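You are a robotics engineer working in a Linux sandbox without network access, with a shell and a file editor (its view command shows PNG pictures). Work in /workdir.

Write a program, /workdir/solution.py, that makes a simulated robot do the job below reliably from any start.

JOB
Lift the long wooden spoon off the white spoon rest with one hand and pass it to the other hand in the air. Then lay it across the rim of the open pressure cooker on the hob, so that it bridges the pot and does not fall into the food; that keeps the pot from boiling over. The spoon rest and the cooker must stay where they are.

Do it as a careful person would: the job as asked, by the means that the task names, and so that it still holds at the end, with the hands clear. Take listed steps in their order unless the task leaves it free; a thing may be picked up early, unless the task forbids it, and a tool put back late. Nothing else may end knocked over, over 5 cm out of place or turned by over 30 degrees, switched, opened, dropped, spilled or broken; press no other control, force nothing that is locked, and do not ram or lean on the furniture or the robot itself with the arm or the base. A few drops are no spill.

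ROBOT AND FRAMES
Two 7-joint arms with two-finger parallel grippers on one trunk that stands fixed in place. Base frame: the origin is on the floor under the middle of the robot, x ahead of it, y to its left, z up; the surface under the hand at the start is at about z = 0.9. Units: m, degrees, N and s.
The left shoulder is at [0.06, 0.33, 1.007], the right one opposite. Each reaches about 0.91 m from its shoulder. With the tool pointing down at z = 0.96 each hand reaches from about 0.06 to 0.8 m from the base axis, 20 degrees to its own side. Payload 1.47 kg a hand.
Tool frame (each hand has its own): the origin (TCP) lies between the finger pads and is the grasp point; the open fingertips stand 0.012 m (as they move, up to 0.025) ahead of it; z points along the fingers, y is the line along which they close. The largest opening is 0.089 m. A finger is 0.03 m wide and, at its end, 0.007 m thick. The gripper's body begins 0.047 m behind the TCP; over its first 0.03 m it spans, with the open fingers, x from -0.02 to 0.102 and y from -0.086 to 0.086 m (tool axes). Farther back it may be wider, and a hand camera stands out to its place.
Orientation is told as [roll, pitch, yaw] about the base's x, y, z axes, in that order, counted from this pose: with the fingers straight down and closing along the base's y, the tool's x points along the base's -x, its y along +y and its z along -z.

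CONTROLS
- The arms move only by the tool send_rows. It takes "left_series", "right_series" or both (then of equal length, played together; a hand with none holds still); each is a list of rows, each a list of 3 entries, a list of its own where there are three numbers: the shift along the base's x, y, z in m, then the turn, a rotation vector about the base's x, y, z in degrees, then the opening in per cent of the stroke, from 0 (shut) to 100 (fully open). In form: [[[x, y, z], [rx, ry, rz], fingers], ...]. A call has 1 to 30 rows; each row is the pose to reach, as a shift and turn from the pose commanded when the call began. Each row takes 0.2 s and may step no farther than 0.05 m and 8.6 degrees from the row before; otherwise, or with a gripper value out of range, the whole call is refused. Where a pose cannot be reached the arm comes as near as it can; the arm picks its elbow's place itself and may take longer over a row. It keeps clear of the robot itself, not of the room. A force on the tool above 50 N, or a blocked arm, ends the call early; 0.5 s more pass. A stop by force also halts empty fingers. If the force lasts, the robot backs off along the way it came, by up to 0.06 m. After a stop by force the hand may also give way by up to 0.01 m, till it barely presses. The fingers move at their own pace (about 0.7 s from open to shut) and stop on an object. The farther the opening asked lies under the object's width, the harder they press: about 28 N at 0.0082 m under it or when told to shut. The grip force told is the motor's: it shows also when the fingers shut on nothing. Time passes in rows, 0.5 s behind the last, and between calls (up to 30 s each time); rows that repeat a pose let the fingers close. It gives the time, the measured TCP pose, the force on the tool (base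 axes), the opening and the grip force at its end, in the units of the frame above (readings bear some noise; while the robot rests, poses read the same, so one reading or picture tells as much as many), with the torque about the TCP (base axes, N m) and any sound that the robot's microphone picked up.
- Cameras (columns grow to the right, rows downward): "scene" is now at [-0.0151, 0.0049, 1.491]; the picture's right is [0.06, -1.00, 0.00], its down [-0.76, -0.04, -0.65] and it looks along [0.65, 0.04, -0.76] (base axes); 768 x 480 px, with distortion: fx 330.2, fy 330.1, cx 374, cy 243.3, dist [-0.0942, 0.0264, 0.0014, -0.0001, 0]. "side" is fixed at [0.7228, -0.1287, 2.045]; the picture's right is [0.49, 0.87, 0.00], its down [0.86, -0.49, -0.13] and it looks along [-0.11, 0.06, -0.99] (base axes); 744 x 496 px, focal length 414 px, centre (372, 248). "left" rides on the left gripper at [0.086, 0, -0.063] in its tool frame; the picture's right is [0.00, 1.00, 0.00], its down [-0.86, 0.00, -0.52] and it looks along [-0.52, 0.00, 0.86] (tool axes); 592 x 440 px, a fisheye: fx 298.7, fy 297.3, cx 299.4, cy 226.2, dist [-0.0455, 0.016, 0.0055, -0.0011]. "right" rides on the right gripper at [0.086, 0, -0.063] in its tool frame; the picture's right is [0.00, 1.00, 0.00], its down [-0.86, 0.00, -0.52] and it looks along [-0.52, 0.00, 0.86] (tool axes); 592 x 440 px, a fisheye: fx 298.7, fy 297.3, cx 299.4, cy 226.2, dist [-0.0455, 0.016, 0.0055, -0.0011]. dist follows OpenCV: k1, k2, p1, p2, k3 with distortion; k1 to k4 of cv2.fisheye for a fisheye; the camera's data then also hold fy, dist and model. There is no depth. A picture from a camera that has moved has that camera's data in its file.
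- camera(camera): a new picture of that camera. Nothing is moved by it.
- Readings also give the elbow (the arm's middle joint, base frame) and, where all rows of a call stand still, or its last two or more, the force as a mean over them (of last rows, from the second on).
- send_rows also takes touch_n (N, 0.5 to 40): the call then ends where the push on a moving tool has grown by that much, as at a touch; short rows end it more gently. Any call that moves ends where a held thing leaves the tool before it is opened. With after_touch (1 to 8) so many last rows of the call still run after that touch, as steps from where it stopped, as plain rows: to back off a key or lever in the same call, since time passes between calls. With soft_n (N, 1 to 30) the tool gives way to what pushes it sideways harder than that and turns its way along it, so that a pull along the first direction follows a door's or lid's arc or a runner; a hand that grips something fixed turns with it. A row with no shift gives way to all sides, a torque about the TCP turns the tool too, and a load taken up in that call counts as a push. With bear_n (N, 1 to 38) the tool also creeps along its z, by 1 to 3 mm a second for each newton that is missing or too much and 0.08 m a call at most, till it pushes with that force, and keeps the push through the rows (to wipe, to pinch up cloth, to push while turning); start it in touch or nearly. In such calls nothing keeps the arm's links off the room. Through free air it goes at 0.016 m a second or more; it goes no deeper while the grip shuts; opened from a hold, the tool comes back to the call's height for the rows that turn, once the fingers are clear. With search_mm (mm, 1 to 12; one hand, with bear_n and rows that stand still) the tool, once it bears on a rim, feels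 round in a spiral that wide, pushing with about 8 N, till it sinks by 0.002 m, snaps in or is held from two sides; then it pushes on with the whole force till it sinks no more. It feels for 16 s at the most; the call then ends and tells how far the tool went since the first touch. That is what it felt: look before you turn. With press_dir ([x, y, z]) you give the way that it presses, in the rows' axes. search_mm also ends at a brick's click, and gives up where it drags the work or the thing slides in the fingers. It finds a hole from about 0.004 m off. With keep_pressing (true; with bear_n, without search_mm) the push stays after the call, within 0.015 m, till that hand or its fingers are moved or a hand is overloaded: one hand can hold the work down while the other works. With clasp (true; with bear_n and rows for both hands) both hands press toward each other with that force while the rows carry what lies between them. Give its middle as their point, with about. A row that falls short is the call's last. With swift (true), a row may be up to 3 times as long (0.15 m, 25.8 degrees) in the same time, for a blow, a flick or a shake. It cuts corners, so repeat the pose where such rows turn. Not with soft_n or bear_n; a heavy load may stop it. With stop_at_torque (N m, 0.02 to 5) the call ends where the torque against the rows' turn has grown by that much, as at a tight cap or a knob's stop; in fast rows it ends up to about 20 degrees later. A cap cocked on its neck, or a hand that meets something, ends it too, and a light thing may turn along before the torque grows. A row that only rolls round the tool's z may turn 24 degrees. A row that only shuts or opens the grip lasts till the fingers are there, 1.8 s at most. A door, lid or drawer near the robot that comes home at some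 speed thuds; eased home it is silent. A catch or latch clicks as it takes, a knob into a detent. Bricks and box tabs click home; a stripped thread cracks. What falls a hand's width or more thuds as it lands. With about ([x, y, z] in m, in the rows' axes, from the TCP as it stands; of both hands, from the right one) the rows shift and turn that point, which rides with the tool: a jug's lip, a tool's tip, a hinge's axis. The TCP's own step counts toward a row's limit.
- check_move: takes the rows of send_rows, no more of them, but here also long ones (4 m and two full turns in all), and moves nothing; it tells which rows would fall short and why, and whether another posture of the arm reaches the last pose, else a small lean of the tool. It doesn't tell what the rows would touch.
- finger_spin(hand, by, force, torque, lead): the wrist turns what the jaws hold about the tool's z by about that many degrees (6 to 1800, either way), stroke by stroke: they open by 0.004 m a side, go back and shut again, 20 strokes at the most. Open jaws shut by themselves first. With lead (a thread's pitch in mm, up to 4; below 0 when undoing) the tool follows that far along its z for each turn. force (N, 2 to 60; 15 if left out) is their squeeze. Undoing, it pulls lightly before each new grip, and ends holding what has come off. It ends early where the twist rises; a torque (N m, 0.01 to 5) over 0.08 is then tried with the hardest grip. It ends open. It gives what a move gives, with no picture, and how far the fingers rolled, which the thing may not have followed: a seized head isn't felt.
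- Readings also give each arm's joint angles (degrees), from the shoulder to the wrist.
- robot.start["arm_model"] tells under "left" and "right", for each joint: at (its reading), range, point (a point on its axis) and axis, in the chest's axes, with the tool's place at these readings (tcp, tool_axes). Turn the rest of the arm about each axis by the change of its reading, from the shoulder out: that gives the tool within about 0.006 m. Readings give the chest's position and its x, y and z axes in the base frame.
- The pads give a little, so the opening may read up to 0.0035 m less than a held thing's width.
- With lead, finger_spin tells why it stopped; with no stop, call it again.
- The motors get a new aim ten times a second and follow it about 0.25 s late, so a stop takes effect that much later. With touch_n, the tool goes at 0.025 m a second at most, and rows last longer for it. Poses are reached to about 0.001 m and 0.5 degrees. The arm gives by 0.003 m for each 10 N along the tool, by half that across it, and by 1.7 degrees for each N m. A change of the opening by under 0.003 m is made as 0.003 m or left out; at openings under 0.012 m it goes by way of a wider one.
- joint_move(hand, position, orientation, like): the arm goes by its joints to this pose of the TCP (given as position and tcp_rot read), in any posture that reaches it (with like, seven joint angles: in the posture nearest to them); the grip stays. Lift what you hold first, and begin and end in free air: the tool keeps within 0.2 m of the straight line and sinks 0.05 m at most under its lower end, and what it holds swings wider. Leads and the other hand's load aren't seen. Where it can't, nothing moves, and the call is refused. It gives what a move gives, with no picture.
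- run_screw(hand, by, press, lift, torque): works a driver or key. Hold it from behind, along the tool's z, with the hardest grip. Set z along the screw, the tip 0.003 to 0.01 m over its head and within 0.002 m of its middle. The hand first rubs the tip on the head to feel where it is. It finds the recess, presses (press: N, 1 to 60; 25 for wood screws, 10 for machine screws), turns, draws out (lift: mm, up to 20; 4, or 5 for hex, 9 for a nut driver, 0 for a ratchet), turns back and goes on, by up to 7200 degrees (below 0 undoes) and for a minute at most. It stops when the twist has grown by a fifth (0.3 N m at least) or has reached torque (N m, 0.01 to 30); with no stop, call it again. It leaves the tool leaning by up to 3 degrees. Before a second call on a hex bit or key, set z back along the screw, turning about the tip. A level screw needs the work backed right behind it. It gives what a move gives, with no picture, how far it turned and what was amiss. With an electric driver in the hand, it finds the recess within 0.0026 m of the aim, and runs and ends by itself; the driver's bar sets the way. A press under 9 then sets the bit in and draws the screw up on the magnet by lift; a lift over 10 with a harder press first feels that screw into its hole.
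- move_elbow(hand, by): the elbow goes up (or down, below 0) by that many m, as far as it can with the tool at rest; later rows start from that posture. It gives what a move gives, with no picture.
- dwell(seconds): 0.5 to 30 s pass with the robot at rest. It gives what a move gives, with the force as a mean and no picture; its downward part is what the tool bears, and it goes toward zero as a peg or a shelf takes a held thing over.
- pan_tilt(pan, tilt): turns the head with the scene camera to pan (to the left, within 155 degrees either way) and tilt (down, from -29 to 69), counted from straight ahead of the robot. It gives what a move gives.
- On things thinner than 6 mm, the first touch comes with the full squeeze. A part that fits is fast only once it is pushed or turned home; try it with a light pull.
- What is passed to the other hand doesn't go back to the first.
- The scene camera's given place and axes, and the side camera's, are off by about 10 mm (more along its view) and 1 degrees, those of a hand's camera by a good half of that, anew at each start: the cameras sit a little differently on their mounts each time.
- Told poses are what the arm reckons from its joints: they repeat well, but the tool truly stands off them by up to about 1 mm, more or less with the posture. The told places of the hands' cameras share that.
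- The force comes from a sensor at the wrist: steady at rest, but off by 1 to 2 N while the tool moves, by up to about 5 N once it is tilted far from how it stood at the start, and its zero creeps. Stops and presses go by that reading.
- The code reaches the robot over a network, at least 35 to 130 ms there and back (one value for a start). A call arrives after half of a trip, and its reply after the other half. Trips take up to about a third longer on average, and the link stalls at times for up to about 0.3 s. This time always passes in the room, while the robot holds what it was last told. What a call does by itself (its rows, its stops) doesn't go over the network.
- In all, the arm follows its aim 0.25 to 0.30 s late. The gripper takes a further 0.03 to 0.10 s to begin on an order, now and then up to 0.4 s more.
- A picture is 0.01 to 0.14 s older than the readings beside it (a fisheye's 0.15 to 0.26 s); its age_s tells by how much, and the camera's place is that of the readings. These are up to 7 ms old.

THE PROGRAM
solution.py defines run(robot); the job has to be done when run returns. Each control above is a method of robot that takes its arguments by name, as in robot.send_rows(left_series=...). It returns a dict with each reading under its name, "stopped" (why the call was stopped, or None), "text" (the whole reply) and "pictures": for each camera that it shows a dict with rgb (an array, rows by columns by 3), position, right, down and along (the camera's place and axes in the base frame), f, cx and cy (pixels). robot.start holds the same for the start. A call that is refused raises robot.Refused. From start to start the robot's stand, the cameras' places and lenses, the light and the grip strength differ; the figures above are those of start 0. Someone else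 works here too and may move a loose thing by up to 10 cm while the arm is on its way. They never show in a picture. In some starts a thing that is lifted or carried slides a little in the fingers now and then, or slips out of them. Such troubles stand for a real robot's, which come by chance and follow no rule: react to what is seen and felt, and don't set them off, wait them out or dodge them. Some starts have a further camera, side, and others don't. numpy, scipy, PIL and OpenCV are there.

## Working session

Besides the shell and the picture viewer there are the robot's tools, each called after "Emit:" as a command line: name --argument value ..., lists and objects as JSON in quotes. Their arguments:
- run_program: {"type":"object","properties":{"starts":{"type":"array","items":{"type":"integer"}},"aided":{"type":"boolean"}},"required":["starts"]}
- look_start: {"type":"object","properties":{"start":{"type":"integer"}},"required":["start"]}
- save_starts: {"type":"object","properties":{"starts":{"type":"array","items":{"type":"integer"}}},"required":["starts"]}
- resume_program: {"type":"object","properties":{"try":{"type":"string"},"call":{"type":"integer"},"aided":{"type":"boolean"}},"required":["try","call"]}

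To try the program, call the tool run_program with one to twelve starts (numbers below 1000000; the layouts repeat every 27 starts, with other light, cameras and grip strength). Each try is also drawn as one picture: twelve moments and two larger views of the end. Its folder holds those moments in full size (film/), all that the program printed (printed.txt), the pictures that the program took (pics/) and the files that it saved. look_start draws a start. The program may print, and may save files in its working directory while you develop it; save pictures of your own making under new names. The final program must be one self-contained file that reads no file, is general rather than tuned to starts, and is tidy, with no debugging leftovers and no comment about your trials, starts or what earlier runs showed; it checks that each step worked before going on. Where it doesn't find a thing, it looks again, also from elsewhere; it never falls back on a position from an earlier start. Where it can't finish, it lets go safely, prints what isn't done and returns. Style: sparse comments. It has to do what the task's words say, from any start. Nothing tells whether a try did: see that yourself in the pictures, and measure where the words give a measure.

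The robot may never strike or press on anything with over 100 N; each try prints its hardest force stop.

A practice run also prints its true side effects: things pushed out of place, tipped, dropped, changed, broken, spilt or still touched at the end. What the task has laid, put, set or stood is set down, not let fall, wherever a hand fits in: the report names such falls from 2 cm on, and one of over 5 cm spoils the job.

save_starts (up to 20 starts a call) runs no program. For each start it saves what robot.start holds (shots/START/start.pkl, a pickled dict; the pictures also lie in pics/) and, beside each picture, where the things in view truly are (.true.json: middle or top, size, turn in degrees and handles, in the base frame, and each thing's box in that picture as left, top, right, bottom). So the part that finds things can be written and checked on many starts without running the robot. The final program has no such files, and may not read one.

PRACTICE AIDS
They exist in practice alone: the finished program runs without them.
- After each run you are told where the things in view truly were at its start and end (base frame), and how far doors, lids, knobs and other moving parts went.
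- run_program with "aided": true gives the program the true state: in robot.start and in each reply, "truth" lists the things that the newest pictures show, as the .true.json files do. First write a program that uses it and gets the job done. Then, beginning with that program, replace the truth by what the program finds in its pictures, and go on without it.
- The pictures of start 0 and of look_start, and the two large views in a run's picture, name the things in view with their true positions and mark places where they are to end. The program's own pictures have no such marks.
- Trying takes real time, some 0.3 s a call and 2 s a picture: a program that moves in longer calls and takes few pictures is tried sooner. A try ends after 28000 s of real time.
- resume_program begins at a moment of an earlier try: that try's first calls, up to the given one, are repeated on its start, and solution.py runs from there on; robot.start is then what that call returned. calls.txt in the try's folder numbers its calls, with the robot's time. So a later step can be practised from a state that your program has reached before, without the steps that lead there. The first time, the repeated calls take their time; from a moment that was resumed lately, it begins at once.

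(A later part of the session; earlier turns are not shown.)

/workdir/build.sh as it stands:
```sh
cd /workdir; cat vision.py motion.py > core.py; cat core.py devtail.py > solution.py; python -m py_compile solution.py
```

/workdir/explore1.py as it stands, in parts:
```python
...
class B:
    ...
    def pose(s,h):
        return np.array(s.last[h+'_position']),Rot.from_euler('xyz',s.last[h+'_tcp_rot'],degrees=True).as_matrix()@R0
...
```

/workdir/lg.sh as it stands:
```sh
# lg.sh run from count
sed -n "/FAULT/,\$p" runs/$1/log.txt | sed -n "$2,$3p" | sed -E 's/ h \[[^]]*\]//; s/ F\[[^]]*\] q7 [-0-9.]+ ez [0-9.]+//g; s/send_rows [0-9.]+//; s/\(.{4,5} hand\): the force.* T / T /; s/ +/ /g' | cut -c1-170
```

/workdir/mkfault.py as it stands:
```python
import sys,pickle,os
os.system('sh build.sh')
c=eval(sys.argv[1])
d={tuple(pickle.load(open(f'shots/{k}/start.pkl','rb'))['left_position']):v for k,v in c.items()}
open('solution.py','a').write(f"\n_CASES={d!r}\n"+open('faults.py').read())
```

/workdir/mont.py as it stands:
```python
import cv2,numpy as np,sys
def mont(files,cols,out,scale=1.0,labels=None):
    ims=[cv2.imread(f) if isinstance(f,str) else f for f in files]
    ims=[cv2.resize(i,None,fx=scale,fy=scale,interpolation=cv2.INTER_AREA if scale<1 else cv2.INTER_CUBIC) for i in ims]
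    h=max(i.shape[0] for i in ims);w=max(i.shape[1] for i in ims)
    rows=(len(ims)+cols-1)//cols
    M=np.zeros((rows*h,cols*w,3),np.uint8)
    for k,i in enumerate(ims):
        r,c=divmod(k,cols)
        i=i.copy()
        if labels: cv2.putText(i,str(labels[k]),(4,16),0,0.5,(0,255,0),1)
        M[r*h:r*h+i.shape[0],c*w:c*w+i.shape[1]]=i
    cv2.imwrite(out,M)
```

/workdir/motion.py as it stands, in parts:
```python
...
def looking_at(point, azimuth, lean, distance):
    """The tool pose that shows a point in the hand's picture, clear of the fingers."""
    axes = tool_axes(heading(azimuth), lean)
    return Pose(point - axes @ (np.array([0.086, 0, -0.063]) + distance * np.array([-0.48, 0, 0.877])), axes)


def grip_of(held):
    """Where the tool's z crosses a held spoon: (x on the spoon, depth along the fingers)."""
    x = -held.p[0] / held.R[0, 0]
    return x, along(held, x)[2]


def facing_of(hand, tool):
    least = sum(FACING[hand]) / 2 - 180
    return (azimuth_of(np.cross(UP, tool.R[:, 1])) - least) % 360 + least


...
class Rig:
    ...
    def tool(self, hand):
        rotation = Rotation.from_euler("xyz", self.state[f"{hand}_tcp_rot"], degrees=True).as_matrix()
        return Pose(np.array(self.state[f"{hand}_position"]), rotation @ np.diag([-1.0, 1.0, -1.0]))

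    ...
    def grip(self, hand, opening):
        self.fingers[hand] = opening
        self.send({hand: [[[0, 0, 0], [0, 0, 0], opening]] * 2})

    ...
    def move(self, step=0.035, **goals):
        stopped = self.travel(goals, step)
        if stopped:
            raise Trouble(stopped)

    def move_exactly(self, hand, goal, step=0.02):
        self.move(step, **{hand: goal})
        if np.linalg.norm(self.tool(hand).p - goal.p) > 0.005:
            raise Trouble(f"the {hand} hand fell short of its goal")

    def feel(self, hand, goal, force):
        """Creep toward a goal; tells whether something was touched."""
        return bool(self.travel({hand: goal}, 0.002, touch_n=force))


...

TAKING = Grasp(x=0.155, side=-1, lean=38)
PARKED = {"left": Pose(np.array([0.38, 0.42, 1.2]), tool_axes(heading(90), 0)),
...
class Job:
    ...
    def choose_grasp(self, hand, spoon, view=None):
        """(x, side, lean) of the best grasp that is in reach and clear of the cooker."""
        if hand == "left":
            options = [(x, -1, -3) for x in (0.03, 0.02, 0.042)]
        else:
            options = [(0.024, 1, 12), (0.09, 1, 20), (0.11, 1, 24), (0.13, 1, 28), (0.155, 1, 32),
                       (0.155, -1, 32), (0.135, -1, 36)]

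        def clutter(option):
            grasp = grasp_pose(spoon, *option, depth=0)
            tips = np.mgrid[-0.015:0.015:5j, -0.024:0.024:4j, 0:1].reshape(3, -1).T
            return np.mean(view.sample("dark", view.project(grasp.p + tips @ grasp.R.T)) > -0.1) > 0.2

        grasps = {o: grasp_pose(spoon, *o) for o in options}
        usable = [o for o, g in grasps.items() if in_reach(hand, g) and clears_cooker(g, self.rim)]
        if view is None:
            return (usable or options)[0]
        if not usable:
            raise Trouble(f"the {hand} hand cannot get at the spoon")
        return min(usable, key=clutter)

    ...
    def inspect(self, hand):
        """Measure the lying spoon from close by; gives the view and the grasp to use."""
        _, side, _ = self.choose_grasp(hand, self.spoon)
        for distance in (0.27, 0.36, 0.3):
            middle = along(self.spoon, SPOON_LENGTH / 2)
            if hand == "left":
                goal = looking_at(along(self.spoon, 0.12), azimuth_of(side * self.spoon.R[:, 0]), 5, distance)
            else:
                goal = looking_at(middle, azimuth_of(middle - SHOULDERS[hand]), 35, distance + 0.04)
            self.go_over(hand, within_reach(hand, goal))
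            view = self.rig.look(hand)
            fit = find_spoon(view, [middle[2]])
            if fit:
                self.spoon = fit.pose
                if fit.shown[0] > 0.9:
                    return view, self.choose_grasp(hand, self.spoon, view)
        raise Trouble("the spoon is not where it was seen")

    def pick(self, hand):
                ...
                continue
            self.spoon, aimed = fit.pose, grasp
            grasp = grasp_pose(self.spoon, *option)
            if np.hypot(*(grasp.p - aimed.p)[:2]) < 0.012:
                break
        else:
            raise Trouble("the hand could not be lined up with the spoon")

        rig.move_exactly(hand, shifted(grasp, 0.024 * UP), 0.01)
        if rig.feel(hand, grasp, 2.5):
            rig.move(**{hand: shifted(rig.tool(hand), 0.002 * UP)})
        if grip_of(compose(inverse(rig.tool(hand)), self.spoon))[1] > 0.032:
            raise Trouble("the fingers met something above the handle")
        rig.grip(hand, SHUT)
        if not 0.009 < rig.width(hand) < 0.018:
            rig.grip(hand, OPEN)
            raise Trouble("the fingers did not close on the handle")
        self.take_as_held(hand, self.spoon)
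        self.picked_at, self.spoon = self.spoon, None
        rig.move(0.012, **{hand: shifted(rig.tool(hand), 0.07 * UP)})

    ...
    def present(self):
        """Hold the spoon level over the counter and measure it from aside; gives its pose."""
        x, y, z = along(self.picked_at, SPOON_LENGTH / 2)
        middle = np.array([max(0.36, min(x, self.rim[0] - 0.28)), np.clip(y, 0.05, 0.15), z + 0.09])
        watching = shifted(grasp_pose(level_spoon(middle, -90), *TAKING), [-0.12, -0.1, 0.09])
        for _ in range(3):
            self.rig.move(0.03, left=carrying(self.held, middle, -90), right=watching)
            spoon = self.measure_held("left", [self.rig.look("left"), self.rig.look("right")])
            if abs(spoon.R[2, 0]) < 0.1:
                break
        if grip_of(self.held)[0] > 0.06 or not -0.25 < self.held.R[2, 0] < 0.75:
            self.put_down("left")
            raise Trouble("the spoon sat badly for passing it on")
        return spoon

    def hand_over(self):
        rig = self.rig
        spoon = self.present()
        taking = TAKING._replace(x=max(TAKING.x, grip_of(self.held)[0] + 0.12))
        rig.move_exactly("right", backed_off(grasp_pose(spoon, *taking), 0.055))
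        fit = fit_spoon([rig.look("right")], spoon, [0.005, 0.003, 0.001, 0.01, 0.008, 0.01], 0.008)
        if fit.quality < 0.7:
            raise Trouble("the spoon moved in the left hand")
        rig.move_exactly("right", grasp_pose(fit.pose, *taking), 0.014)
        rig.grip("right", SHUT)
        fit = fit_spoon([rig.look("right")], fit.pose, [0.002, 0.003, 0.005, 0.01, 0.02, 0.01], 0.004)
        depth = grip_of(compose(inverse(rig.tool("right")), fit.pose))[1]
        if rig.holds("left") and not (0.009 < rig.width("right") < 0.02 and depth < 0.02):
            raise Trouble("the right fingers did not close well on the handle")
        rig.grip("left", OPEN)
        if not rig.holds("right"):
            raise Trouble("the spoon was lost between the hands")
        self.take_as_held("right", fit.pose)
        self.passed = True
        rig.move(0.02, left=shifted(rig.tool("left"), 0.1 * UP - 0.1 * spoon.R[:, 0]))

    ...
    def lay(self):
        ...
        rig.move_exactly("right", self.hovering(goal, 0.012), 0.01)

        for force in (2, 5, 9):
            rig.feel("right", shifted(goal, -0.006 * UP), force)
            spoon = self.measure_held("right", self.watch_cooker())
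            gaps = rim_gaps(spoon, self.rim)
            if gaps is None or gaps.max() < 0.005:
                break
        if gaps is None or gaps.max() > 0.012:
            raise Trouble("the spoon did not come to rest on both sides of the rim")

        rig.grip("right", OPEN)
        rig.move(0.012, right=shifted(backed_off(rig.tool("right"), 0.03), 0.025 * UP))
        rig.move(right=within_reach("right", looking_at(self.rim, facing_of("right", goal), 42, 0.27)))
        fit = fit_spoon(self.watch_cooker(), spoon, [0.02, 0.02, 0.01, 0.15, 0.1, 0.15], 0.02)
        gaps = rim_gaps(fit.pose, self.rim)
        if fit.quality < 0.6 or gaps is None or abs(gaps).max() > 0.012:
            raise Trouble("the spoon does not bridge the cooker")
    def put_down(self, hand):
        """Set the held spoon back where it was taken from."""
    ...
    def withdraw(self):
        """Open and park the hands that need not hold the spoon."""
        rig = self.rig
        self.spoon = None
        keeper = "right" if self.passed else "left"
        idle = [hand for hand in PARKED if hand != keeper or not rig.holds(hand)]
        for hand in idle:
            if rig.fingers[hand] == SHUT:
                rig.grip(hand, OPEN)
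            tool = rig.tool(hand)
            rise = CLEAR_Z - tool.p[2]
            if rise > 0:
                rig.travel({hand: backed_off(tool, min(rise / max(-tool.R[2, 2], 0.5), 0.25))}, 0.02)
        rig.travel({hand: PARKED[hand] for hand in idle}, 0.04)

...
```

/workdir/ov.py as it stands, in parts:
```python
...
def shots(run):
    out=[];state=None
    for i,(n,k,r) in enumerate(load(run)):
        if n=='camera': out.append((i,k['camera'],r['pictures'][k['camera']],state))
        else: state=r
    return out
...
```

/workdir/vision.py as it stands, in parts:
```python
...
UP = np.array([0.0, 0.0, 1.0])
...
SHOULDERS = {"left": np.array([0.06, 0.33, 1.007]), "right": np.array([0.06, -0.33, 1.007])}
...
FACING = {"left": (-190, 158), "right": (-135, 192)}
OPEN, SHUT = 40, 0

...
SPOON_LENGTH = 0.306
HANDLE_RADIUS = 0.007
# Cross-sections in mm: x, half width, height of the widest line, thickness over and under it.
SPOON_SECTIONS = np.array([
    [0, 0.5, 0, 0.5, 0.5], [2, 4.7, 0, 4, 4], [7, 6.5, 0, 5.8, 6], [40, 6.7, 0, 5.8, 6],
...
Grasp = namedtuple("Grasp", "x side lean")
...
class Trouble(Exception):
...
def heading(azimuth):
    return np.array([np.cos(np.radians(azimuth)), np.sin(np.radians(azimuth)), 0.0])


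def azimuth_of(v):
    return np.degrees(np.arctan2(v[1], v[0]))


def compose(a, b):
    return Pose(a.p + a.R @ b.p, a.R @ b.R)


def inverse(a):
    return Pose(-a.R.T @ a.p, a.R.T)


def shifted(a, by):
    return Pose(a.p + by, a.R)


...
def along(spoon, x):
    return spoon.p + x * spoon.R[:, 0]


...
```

View /workdir/v/m1.png

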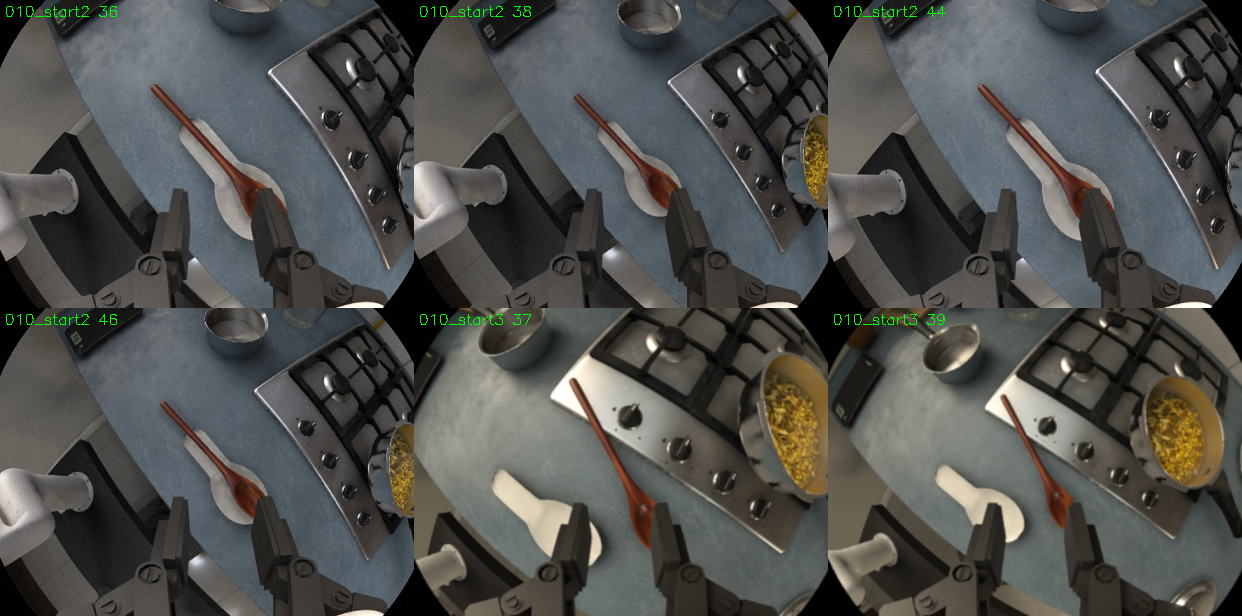

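```bash
cd /workdir && python - <<'E'
s=open('motion.py').read()
s=s.replace('''                goal = looking_at(middle, azimuth_of(middle - SHOULDERS[hand]), 35, distance + 0.04)''','''                outward = azimuth_of(middle - SHOULDERS[hand])
                goal = looking_at(middle - 0.06 * heading(outward), outward, 35, distance + 0.04)''')
s=s.replace("if fit.shown[0] > 0.9:","if fit.shown[0] > 0.8:")
s=s.replace("max(0.36, min(x, self.rim[0] - 0.28))","max(0.38, min(x + 0.08, self.rim[0] - 0.24))")
s=s.replace('"""Hold the spoon level over the counter and measure it from aside; gives its pose."""','"""Hold the spoon level over the counter, beyond the rest, and measure it from aside."""')
s=s.replace('''        rig.move_exactly(hand, shifted(grasp, 0.024 * UP), 0.01)
        if rig.feel(hand, grasp, 2.5):
            rig.move(**{hand: shifted(rig.tool(hand), 0.002 * UP)})
        if grip_of(compose(inverse(rig.tool(hand)), self.spoon))[1] > 0.032:
            raise Trouble("the fingers met something above the handle")
''','''        for opening in (OPEN, NARROW):
            rig.fingers[hand] = opening
            rig.move_exactly(hand, shifted(grasp, 0.035 * UP), 0.01)
            if rig.feel(hand, grasp, 2.5):
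                rig.move(**{hand: shifted(rig.tool(hand), 0.0015 * UP)})
            if grip_of(compose(inverse(rig.tool(hand)), self.spoon))[1] < deepest_hold(option.lean):
                break
        else:
            raise Trouble("the fingers met something above the handle")
''')
s=s.replace('''def facing_of(hand, tool):''','''def deepest_hold(lean):
    """The greatest depth along the fingers at which their pads still catch the handle."""
    return 0.022 + 0.013 * abs(np.tan(np.radians(lean)))


def facing_of(hand, tool):''')
s=s.replace('''        if hand == "left":
            options = [(x, -1, -3) for x in (0.03, 0.02, 0.042)]
        else:
            options = [(0.024, 1, 12), (0.09, 1, 20), (0.11, 1, 24), (0.13, 1, 28), (0.155, 1, 32),
                       (0.155, -1, 32), (0.135, -1, 36)]

''','''        options = PICKING[hand]

''')
s=s.replace('"""(x, side, lean) of the best grasp that is in reach and clear of the cooker."""','"""The best grasp that is in reach and clear of the cooker."""')
s=s.replace('''TAKING = ''','''PICKING = {"left": [Grasp(x, -1, -3) for x in (0.03, 0.02, 0.042)],
           "right": [Grasp(0.024, 1, 12), Grasp(0.11, 1, 24), Grasp(0.13, 1, 28), Grasp(0.155, 1, 32),
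                     Grasp(0.155, -1, 32), Grasp(0.135, -1, 36)]}
TAKING = ''')
s=s.replace("            if rig.fingers[hand] == SHUT:\n                rig.grip(hand, OPEN)","            if rig.fingers[hand] != OPEN:\n                rig.grip(hand, OPEN)")
open('motion.py','w').write(s)
s=open('vision.py').read()
s=s.replace("OPEN, SHUT = 40, 0","OPEN, NARROW, SHUT = 40, 25, 0")
open('vision.py','w').write(s)
E
sh lg.sh 010_start4 1 60 | grep -v "survey\|watch_cooker" | tail -32 | cut -c1-150
```

```text
 measure_held<lay fit_spoon end [ 0.8229 -0.0587 1.0611] mid [ 0.6999 -0.1488 1.0733] rpy [ -0.4 -4.6 -143.8] [0.45 0.34] [0.89 0.49] q 0.57
 measure_held<lay fit_spoon end [ 0.8101 -0.0683 1.0618] mid [ 0.6872 -0.158 1.0782] rpy [ 0. -6.2 -143.9] [0.46 0.3 ] [0.88 0.49] q 0.56
 measure_held<lay fit_spoon end [ 0.8328 -0.0513 1.0583] mid [ 0.7098 -0.1416 1.0699] rpy [ -0.7 -4.4 -143.7] [0.63 0.45] [0.89 0.5 ] q 0.78
 measure_held<lay fit_spoon end [ 0.8301 -0.0533 1.0552] mid [ 0.7079 -0.1432 1.075 ] rpy [ 1. -7.4 -143.7] [0.58 0.42] [0.86 0.5 ] q 0.74
 measure_held<lay fit_spoon end [ 0.813 -0.066 1.0589] mid [ 0.6905 -0.1557 1.0776] rpy [ 0.8 -7. -143.8] [0.48 0.29] [0.87 0.48] q 0.57
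 measure_held<lay fit_spoon end [ 0.831 -0.0528 1.0549] mid [ 0.7087 -0.1425 1.0754] rpy [ 0.8 -7.7 -143.7] [0.61 0.39] [0.86 0.48] q 0.75
 measure_held<lay fit_spoon end [ 0.822 -0.0592 1.0612] mid [ 0.699 -0.1495 1.0731] rpy [ -0.5 -4.4 -143.7] [0.45 0.28] [0.88 0.49] q 0.54
 measure_held<lay fit_spoon end [ 0.8063 -0.0705 1.0637] mid [ 0.6836 -0.1608 1.0772] rpy [ -0.7 -5.1 -143.6] [0.44 0.25] [0.89 0.46] q 0.51
 measure_held<lay fit_spoon end [ 0.8329 -0.051 1.0579] mid [ 0.7101 -0.1414 1.0693] rpy [ -0.8 -4.3 -143.7] [0.64 0.45] [0.89 0.49] q 0.79
 measure_held<lay fit_spoon end [ 0.8148 -0.064 1.0482] mid [ 0.6948 -0.1528 1.0818] rpy [ 0.8 -12.7 -143.5] [0.3 0.3] [0.81 0.51] q 0.46
 measure_held<lay fit_spoon end [ 0.8046 -0.0711 1.0391] mid [ 0.6863 -0.1589 1.0805] rpy [ 0.8 -15.7 -143.4] [0.13 0.26] [0.8 0.46] q 0.31
 measure_held<lay fit_spoon end [ 0.8333 -0.0506 1.0521] mid [ 0.7118 -0.1403 1.0762] rpy [ 1.3 -9.1 -143.6] [0.59 0.41] [0.83 0.5 ] q 0.76
 measure_held<lay fit_spoon end [ 0.8252 -0.0564 1.0603] mid [ 0.7026 -0.147 1.0736] rpy [ -0.7 -5. -143.6] [0.47 0.35] [0.88 0.49] q 0.60
 measure_held<lay fit_spoon end [ 0.8003 -0.0746 1.0661] mid [ 0.6772 -0.1652 1.0725] rpy [ -0.8 -2.4 -143.7] [0.37 0.21] [0.9 0.45] q 0.43
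 measure_held<lay fit_spoon end [ 0.8381 -0.0475 1.0652] mid [ 0.7148 -0.1379 1.0701] rpy [ -0.7 -1.8 -143.7] [0.27 0.37] [0.89 0.48] q 0.46
 measure_held<lay fit_spoon end [ 0.8086 -0.0679 1.0167] mid [ 0.6968 -0.1514 1.0795] rpy [ 0.4 -24.2 -143.2] [0.05 0.41] [0.67 0.48] q 0.39
 measure_held<lay fit_spoon end [ 0.7977 -0.0757 1.0131] mid [ 0.6875 -0.1581 1.08 ] rpy [ 0.3 -25.9 -143.2] [0.01 0.38] [0.67 0.44] q 0.35
 measure_held<lay fit_spoon end [ 0.8232 -0.057 1.0141] mid [ 0.7105 -0.1413 1.074 ] rpy [ 0.6 -23.1 -143.2] [0.08 0.45] [0.69 0.49] q 0.45
 measure_held<lay fit_spoon end [ 0.7679 -0.1085 1.2172] mid [ 0.6981 -0.1516 1.0881] rpy [ -2.7 57.6 -148.3] [0. 0.01] [0.62 0.32] q 0.01
 measure_held<lay fit_spoon end [ 0.7512 -0.1193 1.1941] mid [ 0.6844 -0.1601 1.0626] rpy [ -2.9 59.3 -148.5] [0. 0.01] [0.64 0.36] q 0.01
 measure_held<lay fit_spoon end [ 0.8156 -0.0722 1.1507] mid [ 0.7061 -0.1452 1.0726] rpy [ 0.9 30.7 -146.3] [0.02 0.12] [0.96 0.35] q 0.11
 measure_held<lay fit_spoon end [ 0.784 -0.0843 0.982 ] mid [ 0.6921 -0.155 1.0819] rpy [ 0. -40.8 -142.4] [0. 0.38] [0.42 0.45] q 0.44
 measure_held<lay fit_spoon end [ 0.7614 -0.1007 0.9805] mid [ 0.6806 -0.1637 1.0942] rpy [ -0.3 -48. -142.1] [0.01 0.32] [0.42 0.39] q 0.40
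 measure_held<lay fit_spoon end [ 0.7993 -0.0731 0.979 ] mid [ 0.7046 -0.1457 1.0749] rpy [ 0.1 -38.8 -142.5] [0.03 0.43] [0.52 0.49] q 0.45
39 lay<work r [0.6768, -0.1676, 1.0927] [-2.0, 42.5, -145.7] w 0.0357 0.0096 T [0.702, -0.152, 1.081] -143.0 76 [0.767, -0.104, 1.076]
 measure_held<lay fit_spoon end [ 0.8248 -0.061 1.0758] mid [ 0.7005 -0.1502 1.0777] rpy [ 0.2 -0.7 -144.3] [0.56 0.47] [0.89 0.48] q 0.75
 measure_held<lay fit_spoon end [ 0.8234 -0.0619 1.0758] mid [ 0.6992 -0.1512 1.0795] rpy [ 0.4 -1.4 -144.3] [0.55 0.46] [0.88 0.48] q 0.74
 measure_held<lay fit_spoon end [ 0.8251 -0.0608 1.0756] mid [ 0.7008 -0.15 1.0778] rpy [ 0.2 -0.8 -144.3] [0.55 0.47] [0.89 0.48] q 0.75
 measure_held<lay fit_spoon end [ 0.8248 -0.061 1.0758] mid [ 0.7005 -0.1502 1.0776] rpy [ 0.1 -0.7 -144.3] [0.56 0.47] [0.89 0.48] q 0.75
 measure_held<lay fit_spoon end [ 0.8187 -0.0653 1.0772] mid [ 0.6945 -0.1545 1.0798] rpy [ 0.2 -1. -144.3] [0.49 0.42] [0.88 0.49] q 0.66
 measure_held<lay fit_spoon end [ 0.8261 -0.0601 1.0754] mid [ 0.7018 -0.1493 1.0767] rpy [ 0.2 -0.5 -144.3] [0.61 0.48] [0.89 0.49] q 0.80
 measure_held<lay fit_spoon end [ 0.8235 -0.0618 1.0756] mid [ 0.6993 -0.1511 1.08 ] rpy [ 0.4 -1.6 -144.3] [0.56 0.46] [0.88 0.48] q 0.75
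```

```bash
cd /workdir && sh lg.sh 010_start4 1 400 | grep -v "fit_\|find_" | sed -n '6,16p' | cut -c1-170; python - <<'E'
from ov import *
from mont import mont
sh=[s for s in shots('010_start4') if s[0]>24]
ims=[np.asarray(s[2]['rgb'],np.uint8)[:,130:470,::-1].copy() for s in sh[:4]]
mont(ims,4,'v/m1.png',0.9,[f'{s[0]} {s[1]}' for s in sh])
E
```

```text
29 hand_over<work r [0.3782, 0.1202, 1.0125] [0.0, 37.2, -89.8] w 0.0135 0.036 T [0.379, 0.136, 1.006] -90.0 5 [0.379, 0.217, 1.005]
30 hand_over<work r [0.378, 0.1042, 1.0119] [0.6, 49.0, -89.8] w 0.0135 0.036 T [0.379, 0.136, 1.006] -90.0 5 [0.379, 0.217, 1.005]
31 hand_over<work r [0.3781, 0.1048, 1.0113] [0.1, 49.0, -90.3] w 0.0132 0.0183 T [0.38, 0.136, 1.006] -89.0 29 [0.379, 0.217, 1.006]
33 hand_over<work l [0.3797, 0.2437, 1.0233] [-3.2, 7.0, -90.2] w 0.0357 0.0096 T [0.381, 0.135, 1.004] -89.0 78 [0.38, 0.216, 1.008]
FAULT slide right
34 hand_over<work l [0.3795, 0.3441, 1.1211] [-3.2, 7.0, -90.2] w 0.0357 0.0096 T [0.381, 0.135, 1.004] -89.0 78 [0.38, 0.216, 1.008]
35 lay<work r [0.3787, 0.1048, 1.1198] [-0.1, 48.9, -89.9] w 0.0357 0.0096 T [0.381, 0.135, 1.112] -89.0 78 [0.379, 0.216, 1.116]
36 lay<work l [0.5341, 0.0625, 1.2221] [0.0, -34.7, -52.3] r [0.6866, -0.1594, 1.0866] [-2.8, 38.2, -145.5] w 0.0357 0.0096 T [0.711, -0.144, 1.073] -142.0 76 [0.775, -0.
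39 lay<work r [0.6768, -0.1676, 1.0927] [-2.0, 42.5, -145.7] w 0.0357 0.0096 T [0.702, -0.152, 1.081] -143.0 76 [0.767, -0.104, 1.076]
42 lay<work r [0.6755, -0.169, 1.0711] [-2.6, 42.8, -146.1] w 0.0357 0.0096 T [0.701, -0.153, 1.06] -143.0 76 [0.766, -0.105, 1.055]
43 lay<work r [0.6753, -0.1686, 1.0614] [-2.2, 43.1, -145.8] w 0.0357 0.0096 stopped in row 7 T [0.701, -0.153, 1.05] -143.0 76 [0.766, -0.105, 1.044]
```

View /workdir/v/m1.png

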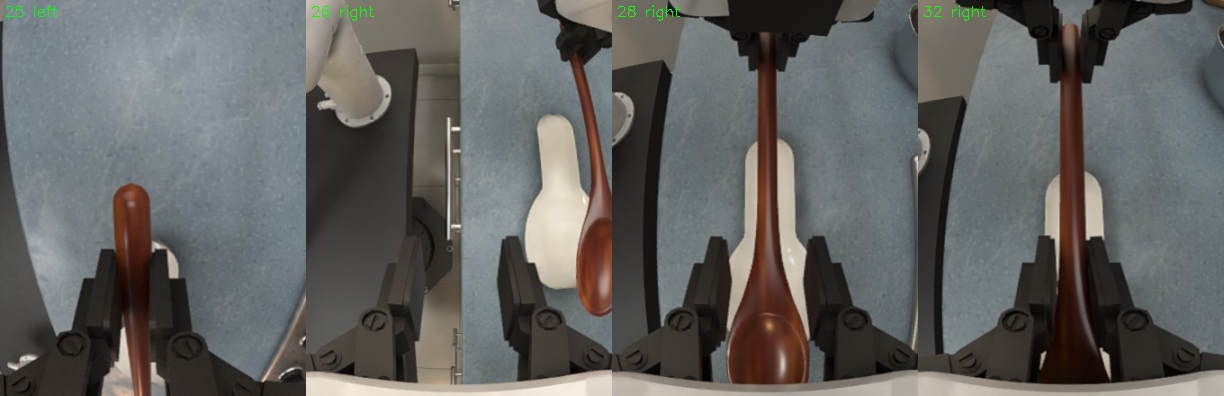

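```bash
cd /workdir && python - <<'E'
s=open('motion.py').read()
s=s.replace('''        if grip_of(self.held)[0] > 0.06 or not -0.25 < self.held.R[2, 0] < 0.75:
            self.put_down("left")
            raise Trouble("the spoon sat badly for passing it on")
        return spoon
''','''        return spoon
''')
s=s.replace('''        taking = TAKING._replace(x=max(TAKING.x, grip_of(self.held)[0] + 0.12))
''','''        clear_of_left = grip_of(self.held)[0] + 0.12 - 0.13 * min(self.held.R[2, 0], 0.2)
        taking = TAKING._replace(x=max(TAKING.x, clear_of_left))
        if taking.x > NECK_X:
            self.put_down("left")
            raise Trouble("the left hand left no room on the handle")
''')
s=s.replace("if gaps is None or gaps.max() > 0.012:\n            raise Trouble(\"the spoon did not come","if gaps is None or gaps.max() > 0.018:\n            raise Trouble(\"the spoon did not come")
open('motion.py','w').write(s)
s=open('vision.py').read()
s=s.replace("HANDLE_RADIUS = 0.007\n","HANDLE_RADIUS = 0.007\nNECK_X = 0.167  # Gripped beyond this, the flat neck rolls over in the jaws.\n")
open('vision.py','w').write(s)
E
python mkfault.py "{0:{'drop':('right','lay',1,0.3)},1:{'drop':('right','lay',3,0.9)},2:{'drop':('left','present',1,0.6)},3:{'drop':('right','lay',2,0.1)},6:{'slide':{'left':(0.025,8),'right':(-0.008,-6)}}}"
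```

```text
(no output)
```

Emit:
run_program --starts '[0,1,2,3,6]' --aided true

```text
start 0: the program ran to its end; ended at 100 s after 68 calls; force stops 0; side effects: none; picture: runs/011_start0/film.png
truly, at the start (base frame, m): wooden spoon middle [0.479, 0.139, 0.917], turned -90.0 degrees; pressure cooker middle [0.777, -0.236, 0.989], turned -105.0 degrees; spoon rest middle [0.48, 0.1, 0.914], turned -90.0 degrees; front left burner knob middle [0.681, 0.065, 0.921], turned to 0.0 degrees (shut 0.0, open 165.0); back left burner knob middle [0.681, -0.023, 0.921], turned to 0.0 degrees (shut 0.0, open 165.0)
truly, at the end (base frame, m): wooden spoon middle [0.804, -0.146, 1.042], turned -156.0 degrees; pressure cooker middle [0.777, -0.236, 0.989], turned -105.0 degrees; whistle weight middle [0.5, -0.57, 0.973], turned -90.0 degrees; kitchen scale tare button middle [0.404, 0.595, 0.919], slid to -0.0 (shut 0.0, open 0.002); pressure cooker lid middle [0.5, -0.656, 0.938], turned -90.0 degrees; kitchen scale middle [0.49, 0.65, 0.909], turned -90.0 degrees; milk pan middle [0.725, 0.41, 0.949], turned 82.0 degrees
truly, parts that move: front left burner knob turns from 0 (shut) to 165 (open) degrees: 0 at the start, 0 to 0 on the way, 0 at the end; back left burner knob turns from 0 (shut) to 165 (open) degrees: 0 at the start, 0 to 0 on the way, 0 at the end; kitchen scale tare button slides from 0 (shut) to 2 (open) mm: -0 at the start, -0 to -0 on the way, -0 at the end; front right burner knob turns from 0 (shut) to 165 (open) degrees: 0 at the start, 0 to 0 on the way, 0 at the end; back right burner knob turns from 0 (shut) to 165 (open) degrees: 0 at the start, 0 to 0 on the way, 0 at the end; top pan unit pan drawer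 slides from 0 (shut) to 475 (open) mm: 0 at the start, 0 to 0 on the way, 0 at the end; top drawer unit drawer slides from 0 (shut) to 475 (open) mm: 0 at the start, 0 to 0 on the way, 0 at the end; store unit drawer slides from 0 (shut) to 475 (open) mm: 0 at the start, 0 to 0 on the way, 0 at the end
Trying again: the spoon slipped out of the right hand.
Done: the spoon was passed from hand to hand and bridges the cooker.

start 1: the program ran to its end; ended at 70 s after 50 calls; force stops 0; side effects: none; picture: runs/011_start1/film.png
truly, at the start (base frame, m): wooden spoon middle [0.379, 0.139, 0.917], turned -90.0 degrees; pressure cooker middle [0.677, -0.236, 0.989], turned -105.0 degrees; spoon rest middle [0.38, 0.1, 0.914], turned -90.0 degrees; front left burner knob middle [0.581, 0.065, 0.921], turned to 0.0 degrees (shut 0.0, open 165.0); front right burner knob middle [0.581, -0.199, 0.921], turned to 0.0 degrees (shut 0.0, open 165.0); back left burner knob middle [0.581, -0.023, 0.921], turned to 0.0 degrees (shut 0.0, open 165.0); back right burner knob middle [0.581, -0.111, 0.921], turned to 0.0 degrees (shut 0.0, open 165.0); milk pan middle [0.625, 0.41, 0.949], turned 82.0 degrees
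truly, at the end (base frame, m): wooden spoon middle [0.7, -0.151, 1.042], turned -144.0 degrees; pressure cooker middle [0.677, -0.236, 0.989], turned -105.0 degrees; whistle weight middle [0.4, -0.57, 0.973], turned -90.0 degrees; pressure cooker lid middle [0.4, -0.656, 0.938], turned -90.0 degrees; milk pan middle [0.625, 0.41, 0.949], turned 82.0 degrees; kitchen scale middle [0.39, 0.65, 0.909], turned -90.0 degrees; front right burner knob middle [0.581, -0.199, 0.921], turned to 0.0 degrees (shut 0.0, open 165.0); top drawer unit drawer middle [0.487, -0.35, 0.78], slid to 0.0 (shut 0.0, open 0.475); spoon rest middle [0.38, 0.1, 0.914], turned -90.0 degrees
truly, parts that move: front left burner knob turns from 0 (shut) to 165 (open) degrees: 0 at the start, 0 to 0 on the way, 0 at the end; front right burner knob turns from 0 (shut) to 165 (open) degrees: 0 at the start, 0 to 0 on the way, 0 at the end; back left burner knob turns from 0 (shut) to 165 (open) degrees: 0 at the start, 0 to 0 on the way, 0 at the end; back right burner knob turns from 0 (shut) to 165 (open) degrees: 0 at the start, 0 to 0 on the way, 0 at the end; kitchen scale tare button slides from 0 (shut) to 2 (open) mm: -0 at the start, -0 to -0 on the way, -0 at the end; top drawer unit drawer slides from 0 (shut) to 475 (open) mm: 0 at the start, 0 to 0 on the way, 0 at the end; top pan unit pan drawer slides from 0 (shut) to 475 (open) mm: 0 at the start, 0 to 0 on the way, 0 at the end; store unit drawer slides from 0 (shut) to 475 (open) mm: 0 at the start, 0 to 0 on the way, 0 at the end
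Trying again: the right hand fell short of its goal.
Done: the spoon was passed from hand to hand and bridges the cooker.

start 2: the program ran to its end; ended at 226 s after 147 calls; force stops 0; side effects: none; picture: runs/011_start2/film.png
truly, at the start (base frame, m): wooden spoon middle [0.429, 0.139, 0.917], turned -90.0 degrees; pressure cooker middle [0.727, -0.236, 0.989], turned -105.0 degrees; spoon rest middle [0.43, 0.1, 0.914], turned -90.0 degrees; front left burner knob middle [0.631, 0.065, 0.921], turned to 0.0 degrees (shut 0.0, open 165.0); back left burner knob middle [0.631, -0.023, 0.921], turned to 0.0 degrees (shut 0.0, open 165.0); front right burner knob middle [0.631, -0.199, 0.921], turned to 0.0 degrees (shut 0.0, open 165.0); back right burner knob middle [0.631, -0.111, 0.921], turned to 0.0 degrees (shut 0.0, open 165.0); top pan unit pan drawer middle [0.538, 0.15, 0.78], slid to 0.0 (shut 0.0, open 0.475)
truly, at the end (base frame, m): wooden spoon middle [0.495, 0.178, 0.908], turned -84.0 degrees; pressure cooker middle [0.727, -0.236, 0.989], turned -105.0 degrees; whistle weight middle [0.45, -0.57, 0.973], turned -90.0 degrees; kitchen scale tare button middle [0.354, 0.595, 0.919], slid to -0.0 (shut 0.0, open 0.002); pressure cooker lid middle [0.45, -0.656, 0.938], turned -90.0 degrees; kitchen scale middle [0.44, 0.65, 0.909], turned -90.0 degrees; milk pan middle [0.675, 0.41, 0.949], turned 82.0 degrees; front right burner knob middle [0.631, -0.199, 0.921], turned to 0.0 degrees (shut 0.0, open 165.0); spoon rest middle [0.434, 0.1, 0.914], turned -90.0 degrees
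truly, parts that move: front left burner knob turns from 0 (shut) to 165 (open) degrees: 0 at the start, 0 to 0 on the way, 0 at the end; back left burner knob turns from 0 (shut) to 165 (open) degrees: 0 at the start, 0 to 0 on the way, 0 at the end; front right burner knob turns from 0 (shut) to 165 (open) degrees: 0 at the start, 0 to 0 on the way, 0 at the end; back right burner knob turns from 0 (shut) to 165 (open) degrees: 0 at the start, 0 to 0 on the way, 0 at the end; top pan unit pan drawer slides from 0 (shut) to 475 (open) mm: 0 at the start, 0 to 0 on the way, 0 at the end; kitchen scale tare button slides from 0 (shut) to 2 (open) mm: -0 at the start, -0 to -0 on the way, -0 at the end; top drawer unit drawer slides from 0 (shut) to 475 (open) mm: 0 at the start, 0 to 0 on the way, 0 at the end; store unit drawer slides from 0 (shut) to 475 (open) mm: 0 at the start, 0 to 0 on the way, 0 at the end
Trying again: the spoon slipped out of the left hand.
Trying again: the fingers met something above the handle.
Trying again: the fingers met something above the handle.
Trying again: the fingers met something above the handle.
Trying again: the fingers met something above the handle.
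Trying again: the fingers met something above the handle.
Trying again: the fingers met something above the handle.
Not done: passing the spoon on and laying it across the cooker (the spoon moved in the left hand).

start 3: the program ran to its end; ended at 94 s after 66 calls; force stops 0; side effects: none; picture: runs/011_start3/film.png
truly, at the start (base frame, m): wooden spoon middle [0.479, 0.139, 0.917], turned -90.0 degrees; pressure cooker middle [0.777, -0.236, 0.989], turned -105.0 degrees; spoon rest middle [0.48, 0.1, 0.914], turned -90.0 degrees; front left burner knob middle [0.681, 0.065, 0.921], turned to 0.0 degrees (shut 0.0, open 165.0)
truly, at the end (base frame, m): wooden spoon middle [0.802, -0.149, 1.042], turned -146.0 degrees; pressure cooker middle [0.777, -0.236, 0.989], turned -105.0 degrees; whistle weight middle [0.5, -0.57, 0.973], turned -90.0 degrees; kitchen scale tare button middle [0.404, 0.595, 0.919], slid to -0.0 (shut 0.0, open 0.002); pressure cooker lid middle [0.5, -0.656, 0.938], turned -90.0 degrees; kitchen scale middle [0.49, 0.65, 0.909], turned -90.0 degrees; milk pan middle [0.725, 0.41, 0.949], turned 82.0 degrees
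truly, parts that move: front left burner knob turns from 0 (shut) to 165 (open) degrees: 0 at the start, 0 to 0 on the way, 0 at the end; kitchen scale tare button slides from 0 (shut) to 2 (open) mm: -0 at the start, -0 to -0 on the way, -0 at the end; front right burner knob turns from 0 (shut) to 165 (open) degrees: 0 at the start, 0 to 0 on the way, 0 at the end; back right burner knob turns from 0 (shut) to 165 (open) degrees: 0 at the start, 0 to 0 on the way, 0 at the end; back left burner knob turns from 0 (shut) to 165 (open) degrees: 0 at the start, 0 to 0 on the way, 0 at the end; top pan unit pan drawer slides from 0 (shut) to 475 (open) mm: 0 at the start, 0 to 0 on the way, 0 at the end; top drawer unit drawer slides from 0 (shut) to 475 (open) mm: 0 at the start, 0 to 0 on the way, 0 at the end; store unit drawer slides from 0 (shut) to 475 (open) mm: 0 at the start, 0 to 0 on the way, 0 at the end
Trying again: the spoon slipped out of the right hand.
Done: the spoon was passed from hand to hand and bridges the cooker.

start 6: the program ran to its end; ended at 104 s after 73 calls; force stops 0; side effects: none; picture: runs/011_start6/film.png
truly, at the start (base frame, m): wooden spoon middle [0.479, 0.139, 0.917], turned -90.0 degrees; pressure cooker middle [0.777, -0.236, 0.989], turned -105.0 degrees; spoon rest middle [0.48, 0.1, 0.914], turned -90.0 degrees
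truly, at the end (base frame, m): wooden spoon middle [0.803, -0.148, 1.042], turned -146.0 degrees; pressure cooker middle [0.777, -0.236, 0.989], turned -105.0 degrees; whistle weight middle [0.5, -0.57, 0.973], turned -90.0 degrees; kitchen scale tare button middle [0.404, 0.595, 0.919], slid to -0.0 (shut 0.0, open 0.002); pressure cooker lid middle [0.5, -0.656, 0.938], turned -90.0 degrees; kitchen scale middle [0.49, 0.65, 0.909], turned -90.0 degrees; milk pan middle [0.725, 0.41, 0.949], turned 82.0 degrees
truly, parts that move: kitchen scale tare button slides from 0 (shut) to 2 (open) mm: -0 at the start, -0 to -0 on the way, -0 at the end; front right burner knob turns from 0 (shut) to 165 (open) degrees: 0 at the start, 0 to 0 on the way, 0 at the end; back right burner knob turns from 0 (shut) to 165 (open) degrees: 0 at the start, 0 to 0 on the way, 0 at the end; back left burner knob turns from 0 (shut) to 165 (open) degrees: 0 at the start, 0 to 0 on the way, 0 at the end; front left burner knob turns from 0 (shut) to 165 (open) degrees: 0 at the start, 0 to 0 on the way, 0 at the end; top pan unit pan drawer slides from 0 (shut) to 475 (open) mm: 0 at the start, 0 to 0 on the way, 0 at the end; top drawer unit drawer slides from 0 (shut) to 475 (open) mm: 0 at the start, 0 to 0 on the way, 0 at the end; store unit drawer slides from 0 (shut) to 475 (open) mm: 0 at the start, 0 to 0 on the way, 0 at the end
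Trying again: the left hand left no room on the handle.
Done: the spoon was passed from hand to hand and bridges the cooker.
```

```bash
cd /workdir && sh lg.sh 011_start2 5 17 | cut -c1-150; sh lg.sh 011_start2 1 900 | grep -B1 -A1 "hand_over" | head -6 | cut -c1-150; python - <<'E'
from ov import *
from mont import mont
sh=[s for s in shots('011_start2') if s[0]>22 and s[1]!='scene']
sh=sh[:2]+sh[-2:]
ims=[np.asarray(s[2]['rgb'],np.uint8)[:,150:490,::-1].copy() for s in sh]
mont(ims,4,'v/m1.png',0.85,[f'{s[0]} {s[1]}' for s in sh])
E
```

```text
23 withdraw<work l [0.3799, 0.4195, 1.201] [0.1, 0.0, -90.0] r [0.3786, -0.4206, 1.1999] [0.0, 10.0, -120.0] w 0.036 0.036 T [0.491, 0.142, 0.912] -89
 search<pick find_spoon end [0.4775 0.3049 0.9141] mid [0.4991 0.1537 0.9042] rpy [ -2.6 3.7 -81.9] [0.75] [1.] q 0.75
25 go_over<inspect l [0.4918, 0.2139, 1.0999] [-0.3, 5.2, -81.6] w 0.036 0.036 T [0.491, 0.142, 0.912] -89.0 43 [0.489, 0.223, 0.909]
26 go_over<inspect l [0.4894, 0.2142, 1.0829] [0.3, 5.0, -82.1] w 0.036 0.036 T [0.491, 0.142, 0.912] -89.0 43 [0.489, 0.223, 0.909]
 inspect<pick find_spoon end [0.4884 0.2475 0.8832] mid [0.4948 0.0948 0.8762] rpy [179. 2.6 -87.6] [0.8] [1.] q 0.80
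28 go_over<pick l [0.4903, 0.2183, 0.9447] [-0.3, -0.6, -87.5] w 0.036 0.036 T [0.491, 0.142, 0.912] -89.0 43 [0.489, 0.223, 0.909]
 pick<work fit_spoon end [0.4867 0.2595 0.8964] mid [0.4935 0.1066 0.897 ] rpy [178.9 -0.2 -87.5] [0.78 0.66] [1. 0.92] q 0.75
30 go_over<pick l [0.4875, 0.2291, 0.9663] [0.3, -3.0, -87.5] w 0.036 0.036 T [0.491, 0.142, 0.912] -89.0 43 [0.489, 0.223, 0.909]
 pick<work fit_spoon end [0.4873 0.27 0.894 ] mid [0.4938 0.1172 0.9003] rpy [179. -2.4 -87.5] [0.75 0.71] [1. 1.] q 0.73
32 pick<work l [0.4888, 0.2413, 0.9384] [-0.1, -5.6, -87.5] w 0.036 0.036 T [0.491, 0.142, 0.912] -89.0 43 [0.489, 0.223, 0.909]
33 pick<work l [0.489, 0.2408, 0.9258] [-0.1, -5.5, -87.6] w 0.036 0.036 stopped in row 9 T [0.491, 0.142, 0.912] -89.0 43 [0.489, 0.223, 0.909]
34 pick<work l [0.4886, 0.2408, 0.9269] [-0.1, -5.5, -87.6] w 0.036 0.036 T [0.491, 0.142, 0.912] -89.0 43 [0.489, 0.223, 0.909]
35 pick<work l [0.4887, 0.2417, 0.938] [-0.1, -5.5, -87.6] w 0.0221 0.036 T [0.491, 0.142, 0.912] -89.0 43 [0.489, 0.223, 0.909]
FAULT drop
20 present<hand_over l [0.4756, 0.2631, 1.012] [-2.6, -4.3, -90.3] r [0.4914, -0.0638, 1.1342] [0.0, 45.3, -115.0] w 0.0 0.036 T [0.491, 0.142, 0.912]
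21 withdraw<work l [0.4756, 0.2631, 1.012] [-2.6, -4.3, -90.3] w 0.036 0.036 T [0.491, 0.142, 0.912] -89.0 43 [0.489, 0.223, 0.909]
--
133 pick<work l [0.4876, 0.2624, 0.9972] [0.1, -3.0, -87.3] w 0.0137 0.036 T [0.492, 0.142, 0.983] -88.0 42 [0.489, 0.223, 0.98]
134 present<hand_over l [0.5071, 0.2621, 1.0168] [0.1, -3.3, -90.3] r [0.3873, 0.0323, 1.0975] [0.1, 38.0, -90.1] w 0.0137 0.036 T [0.505, 0.142, 1.00
```

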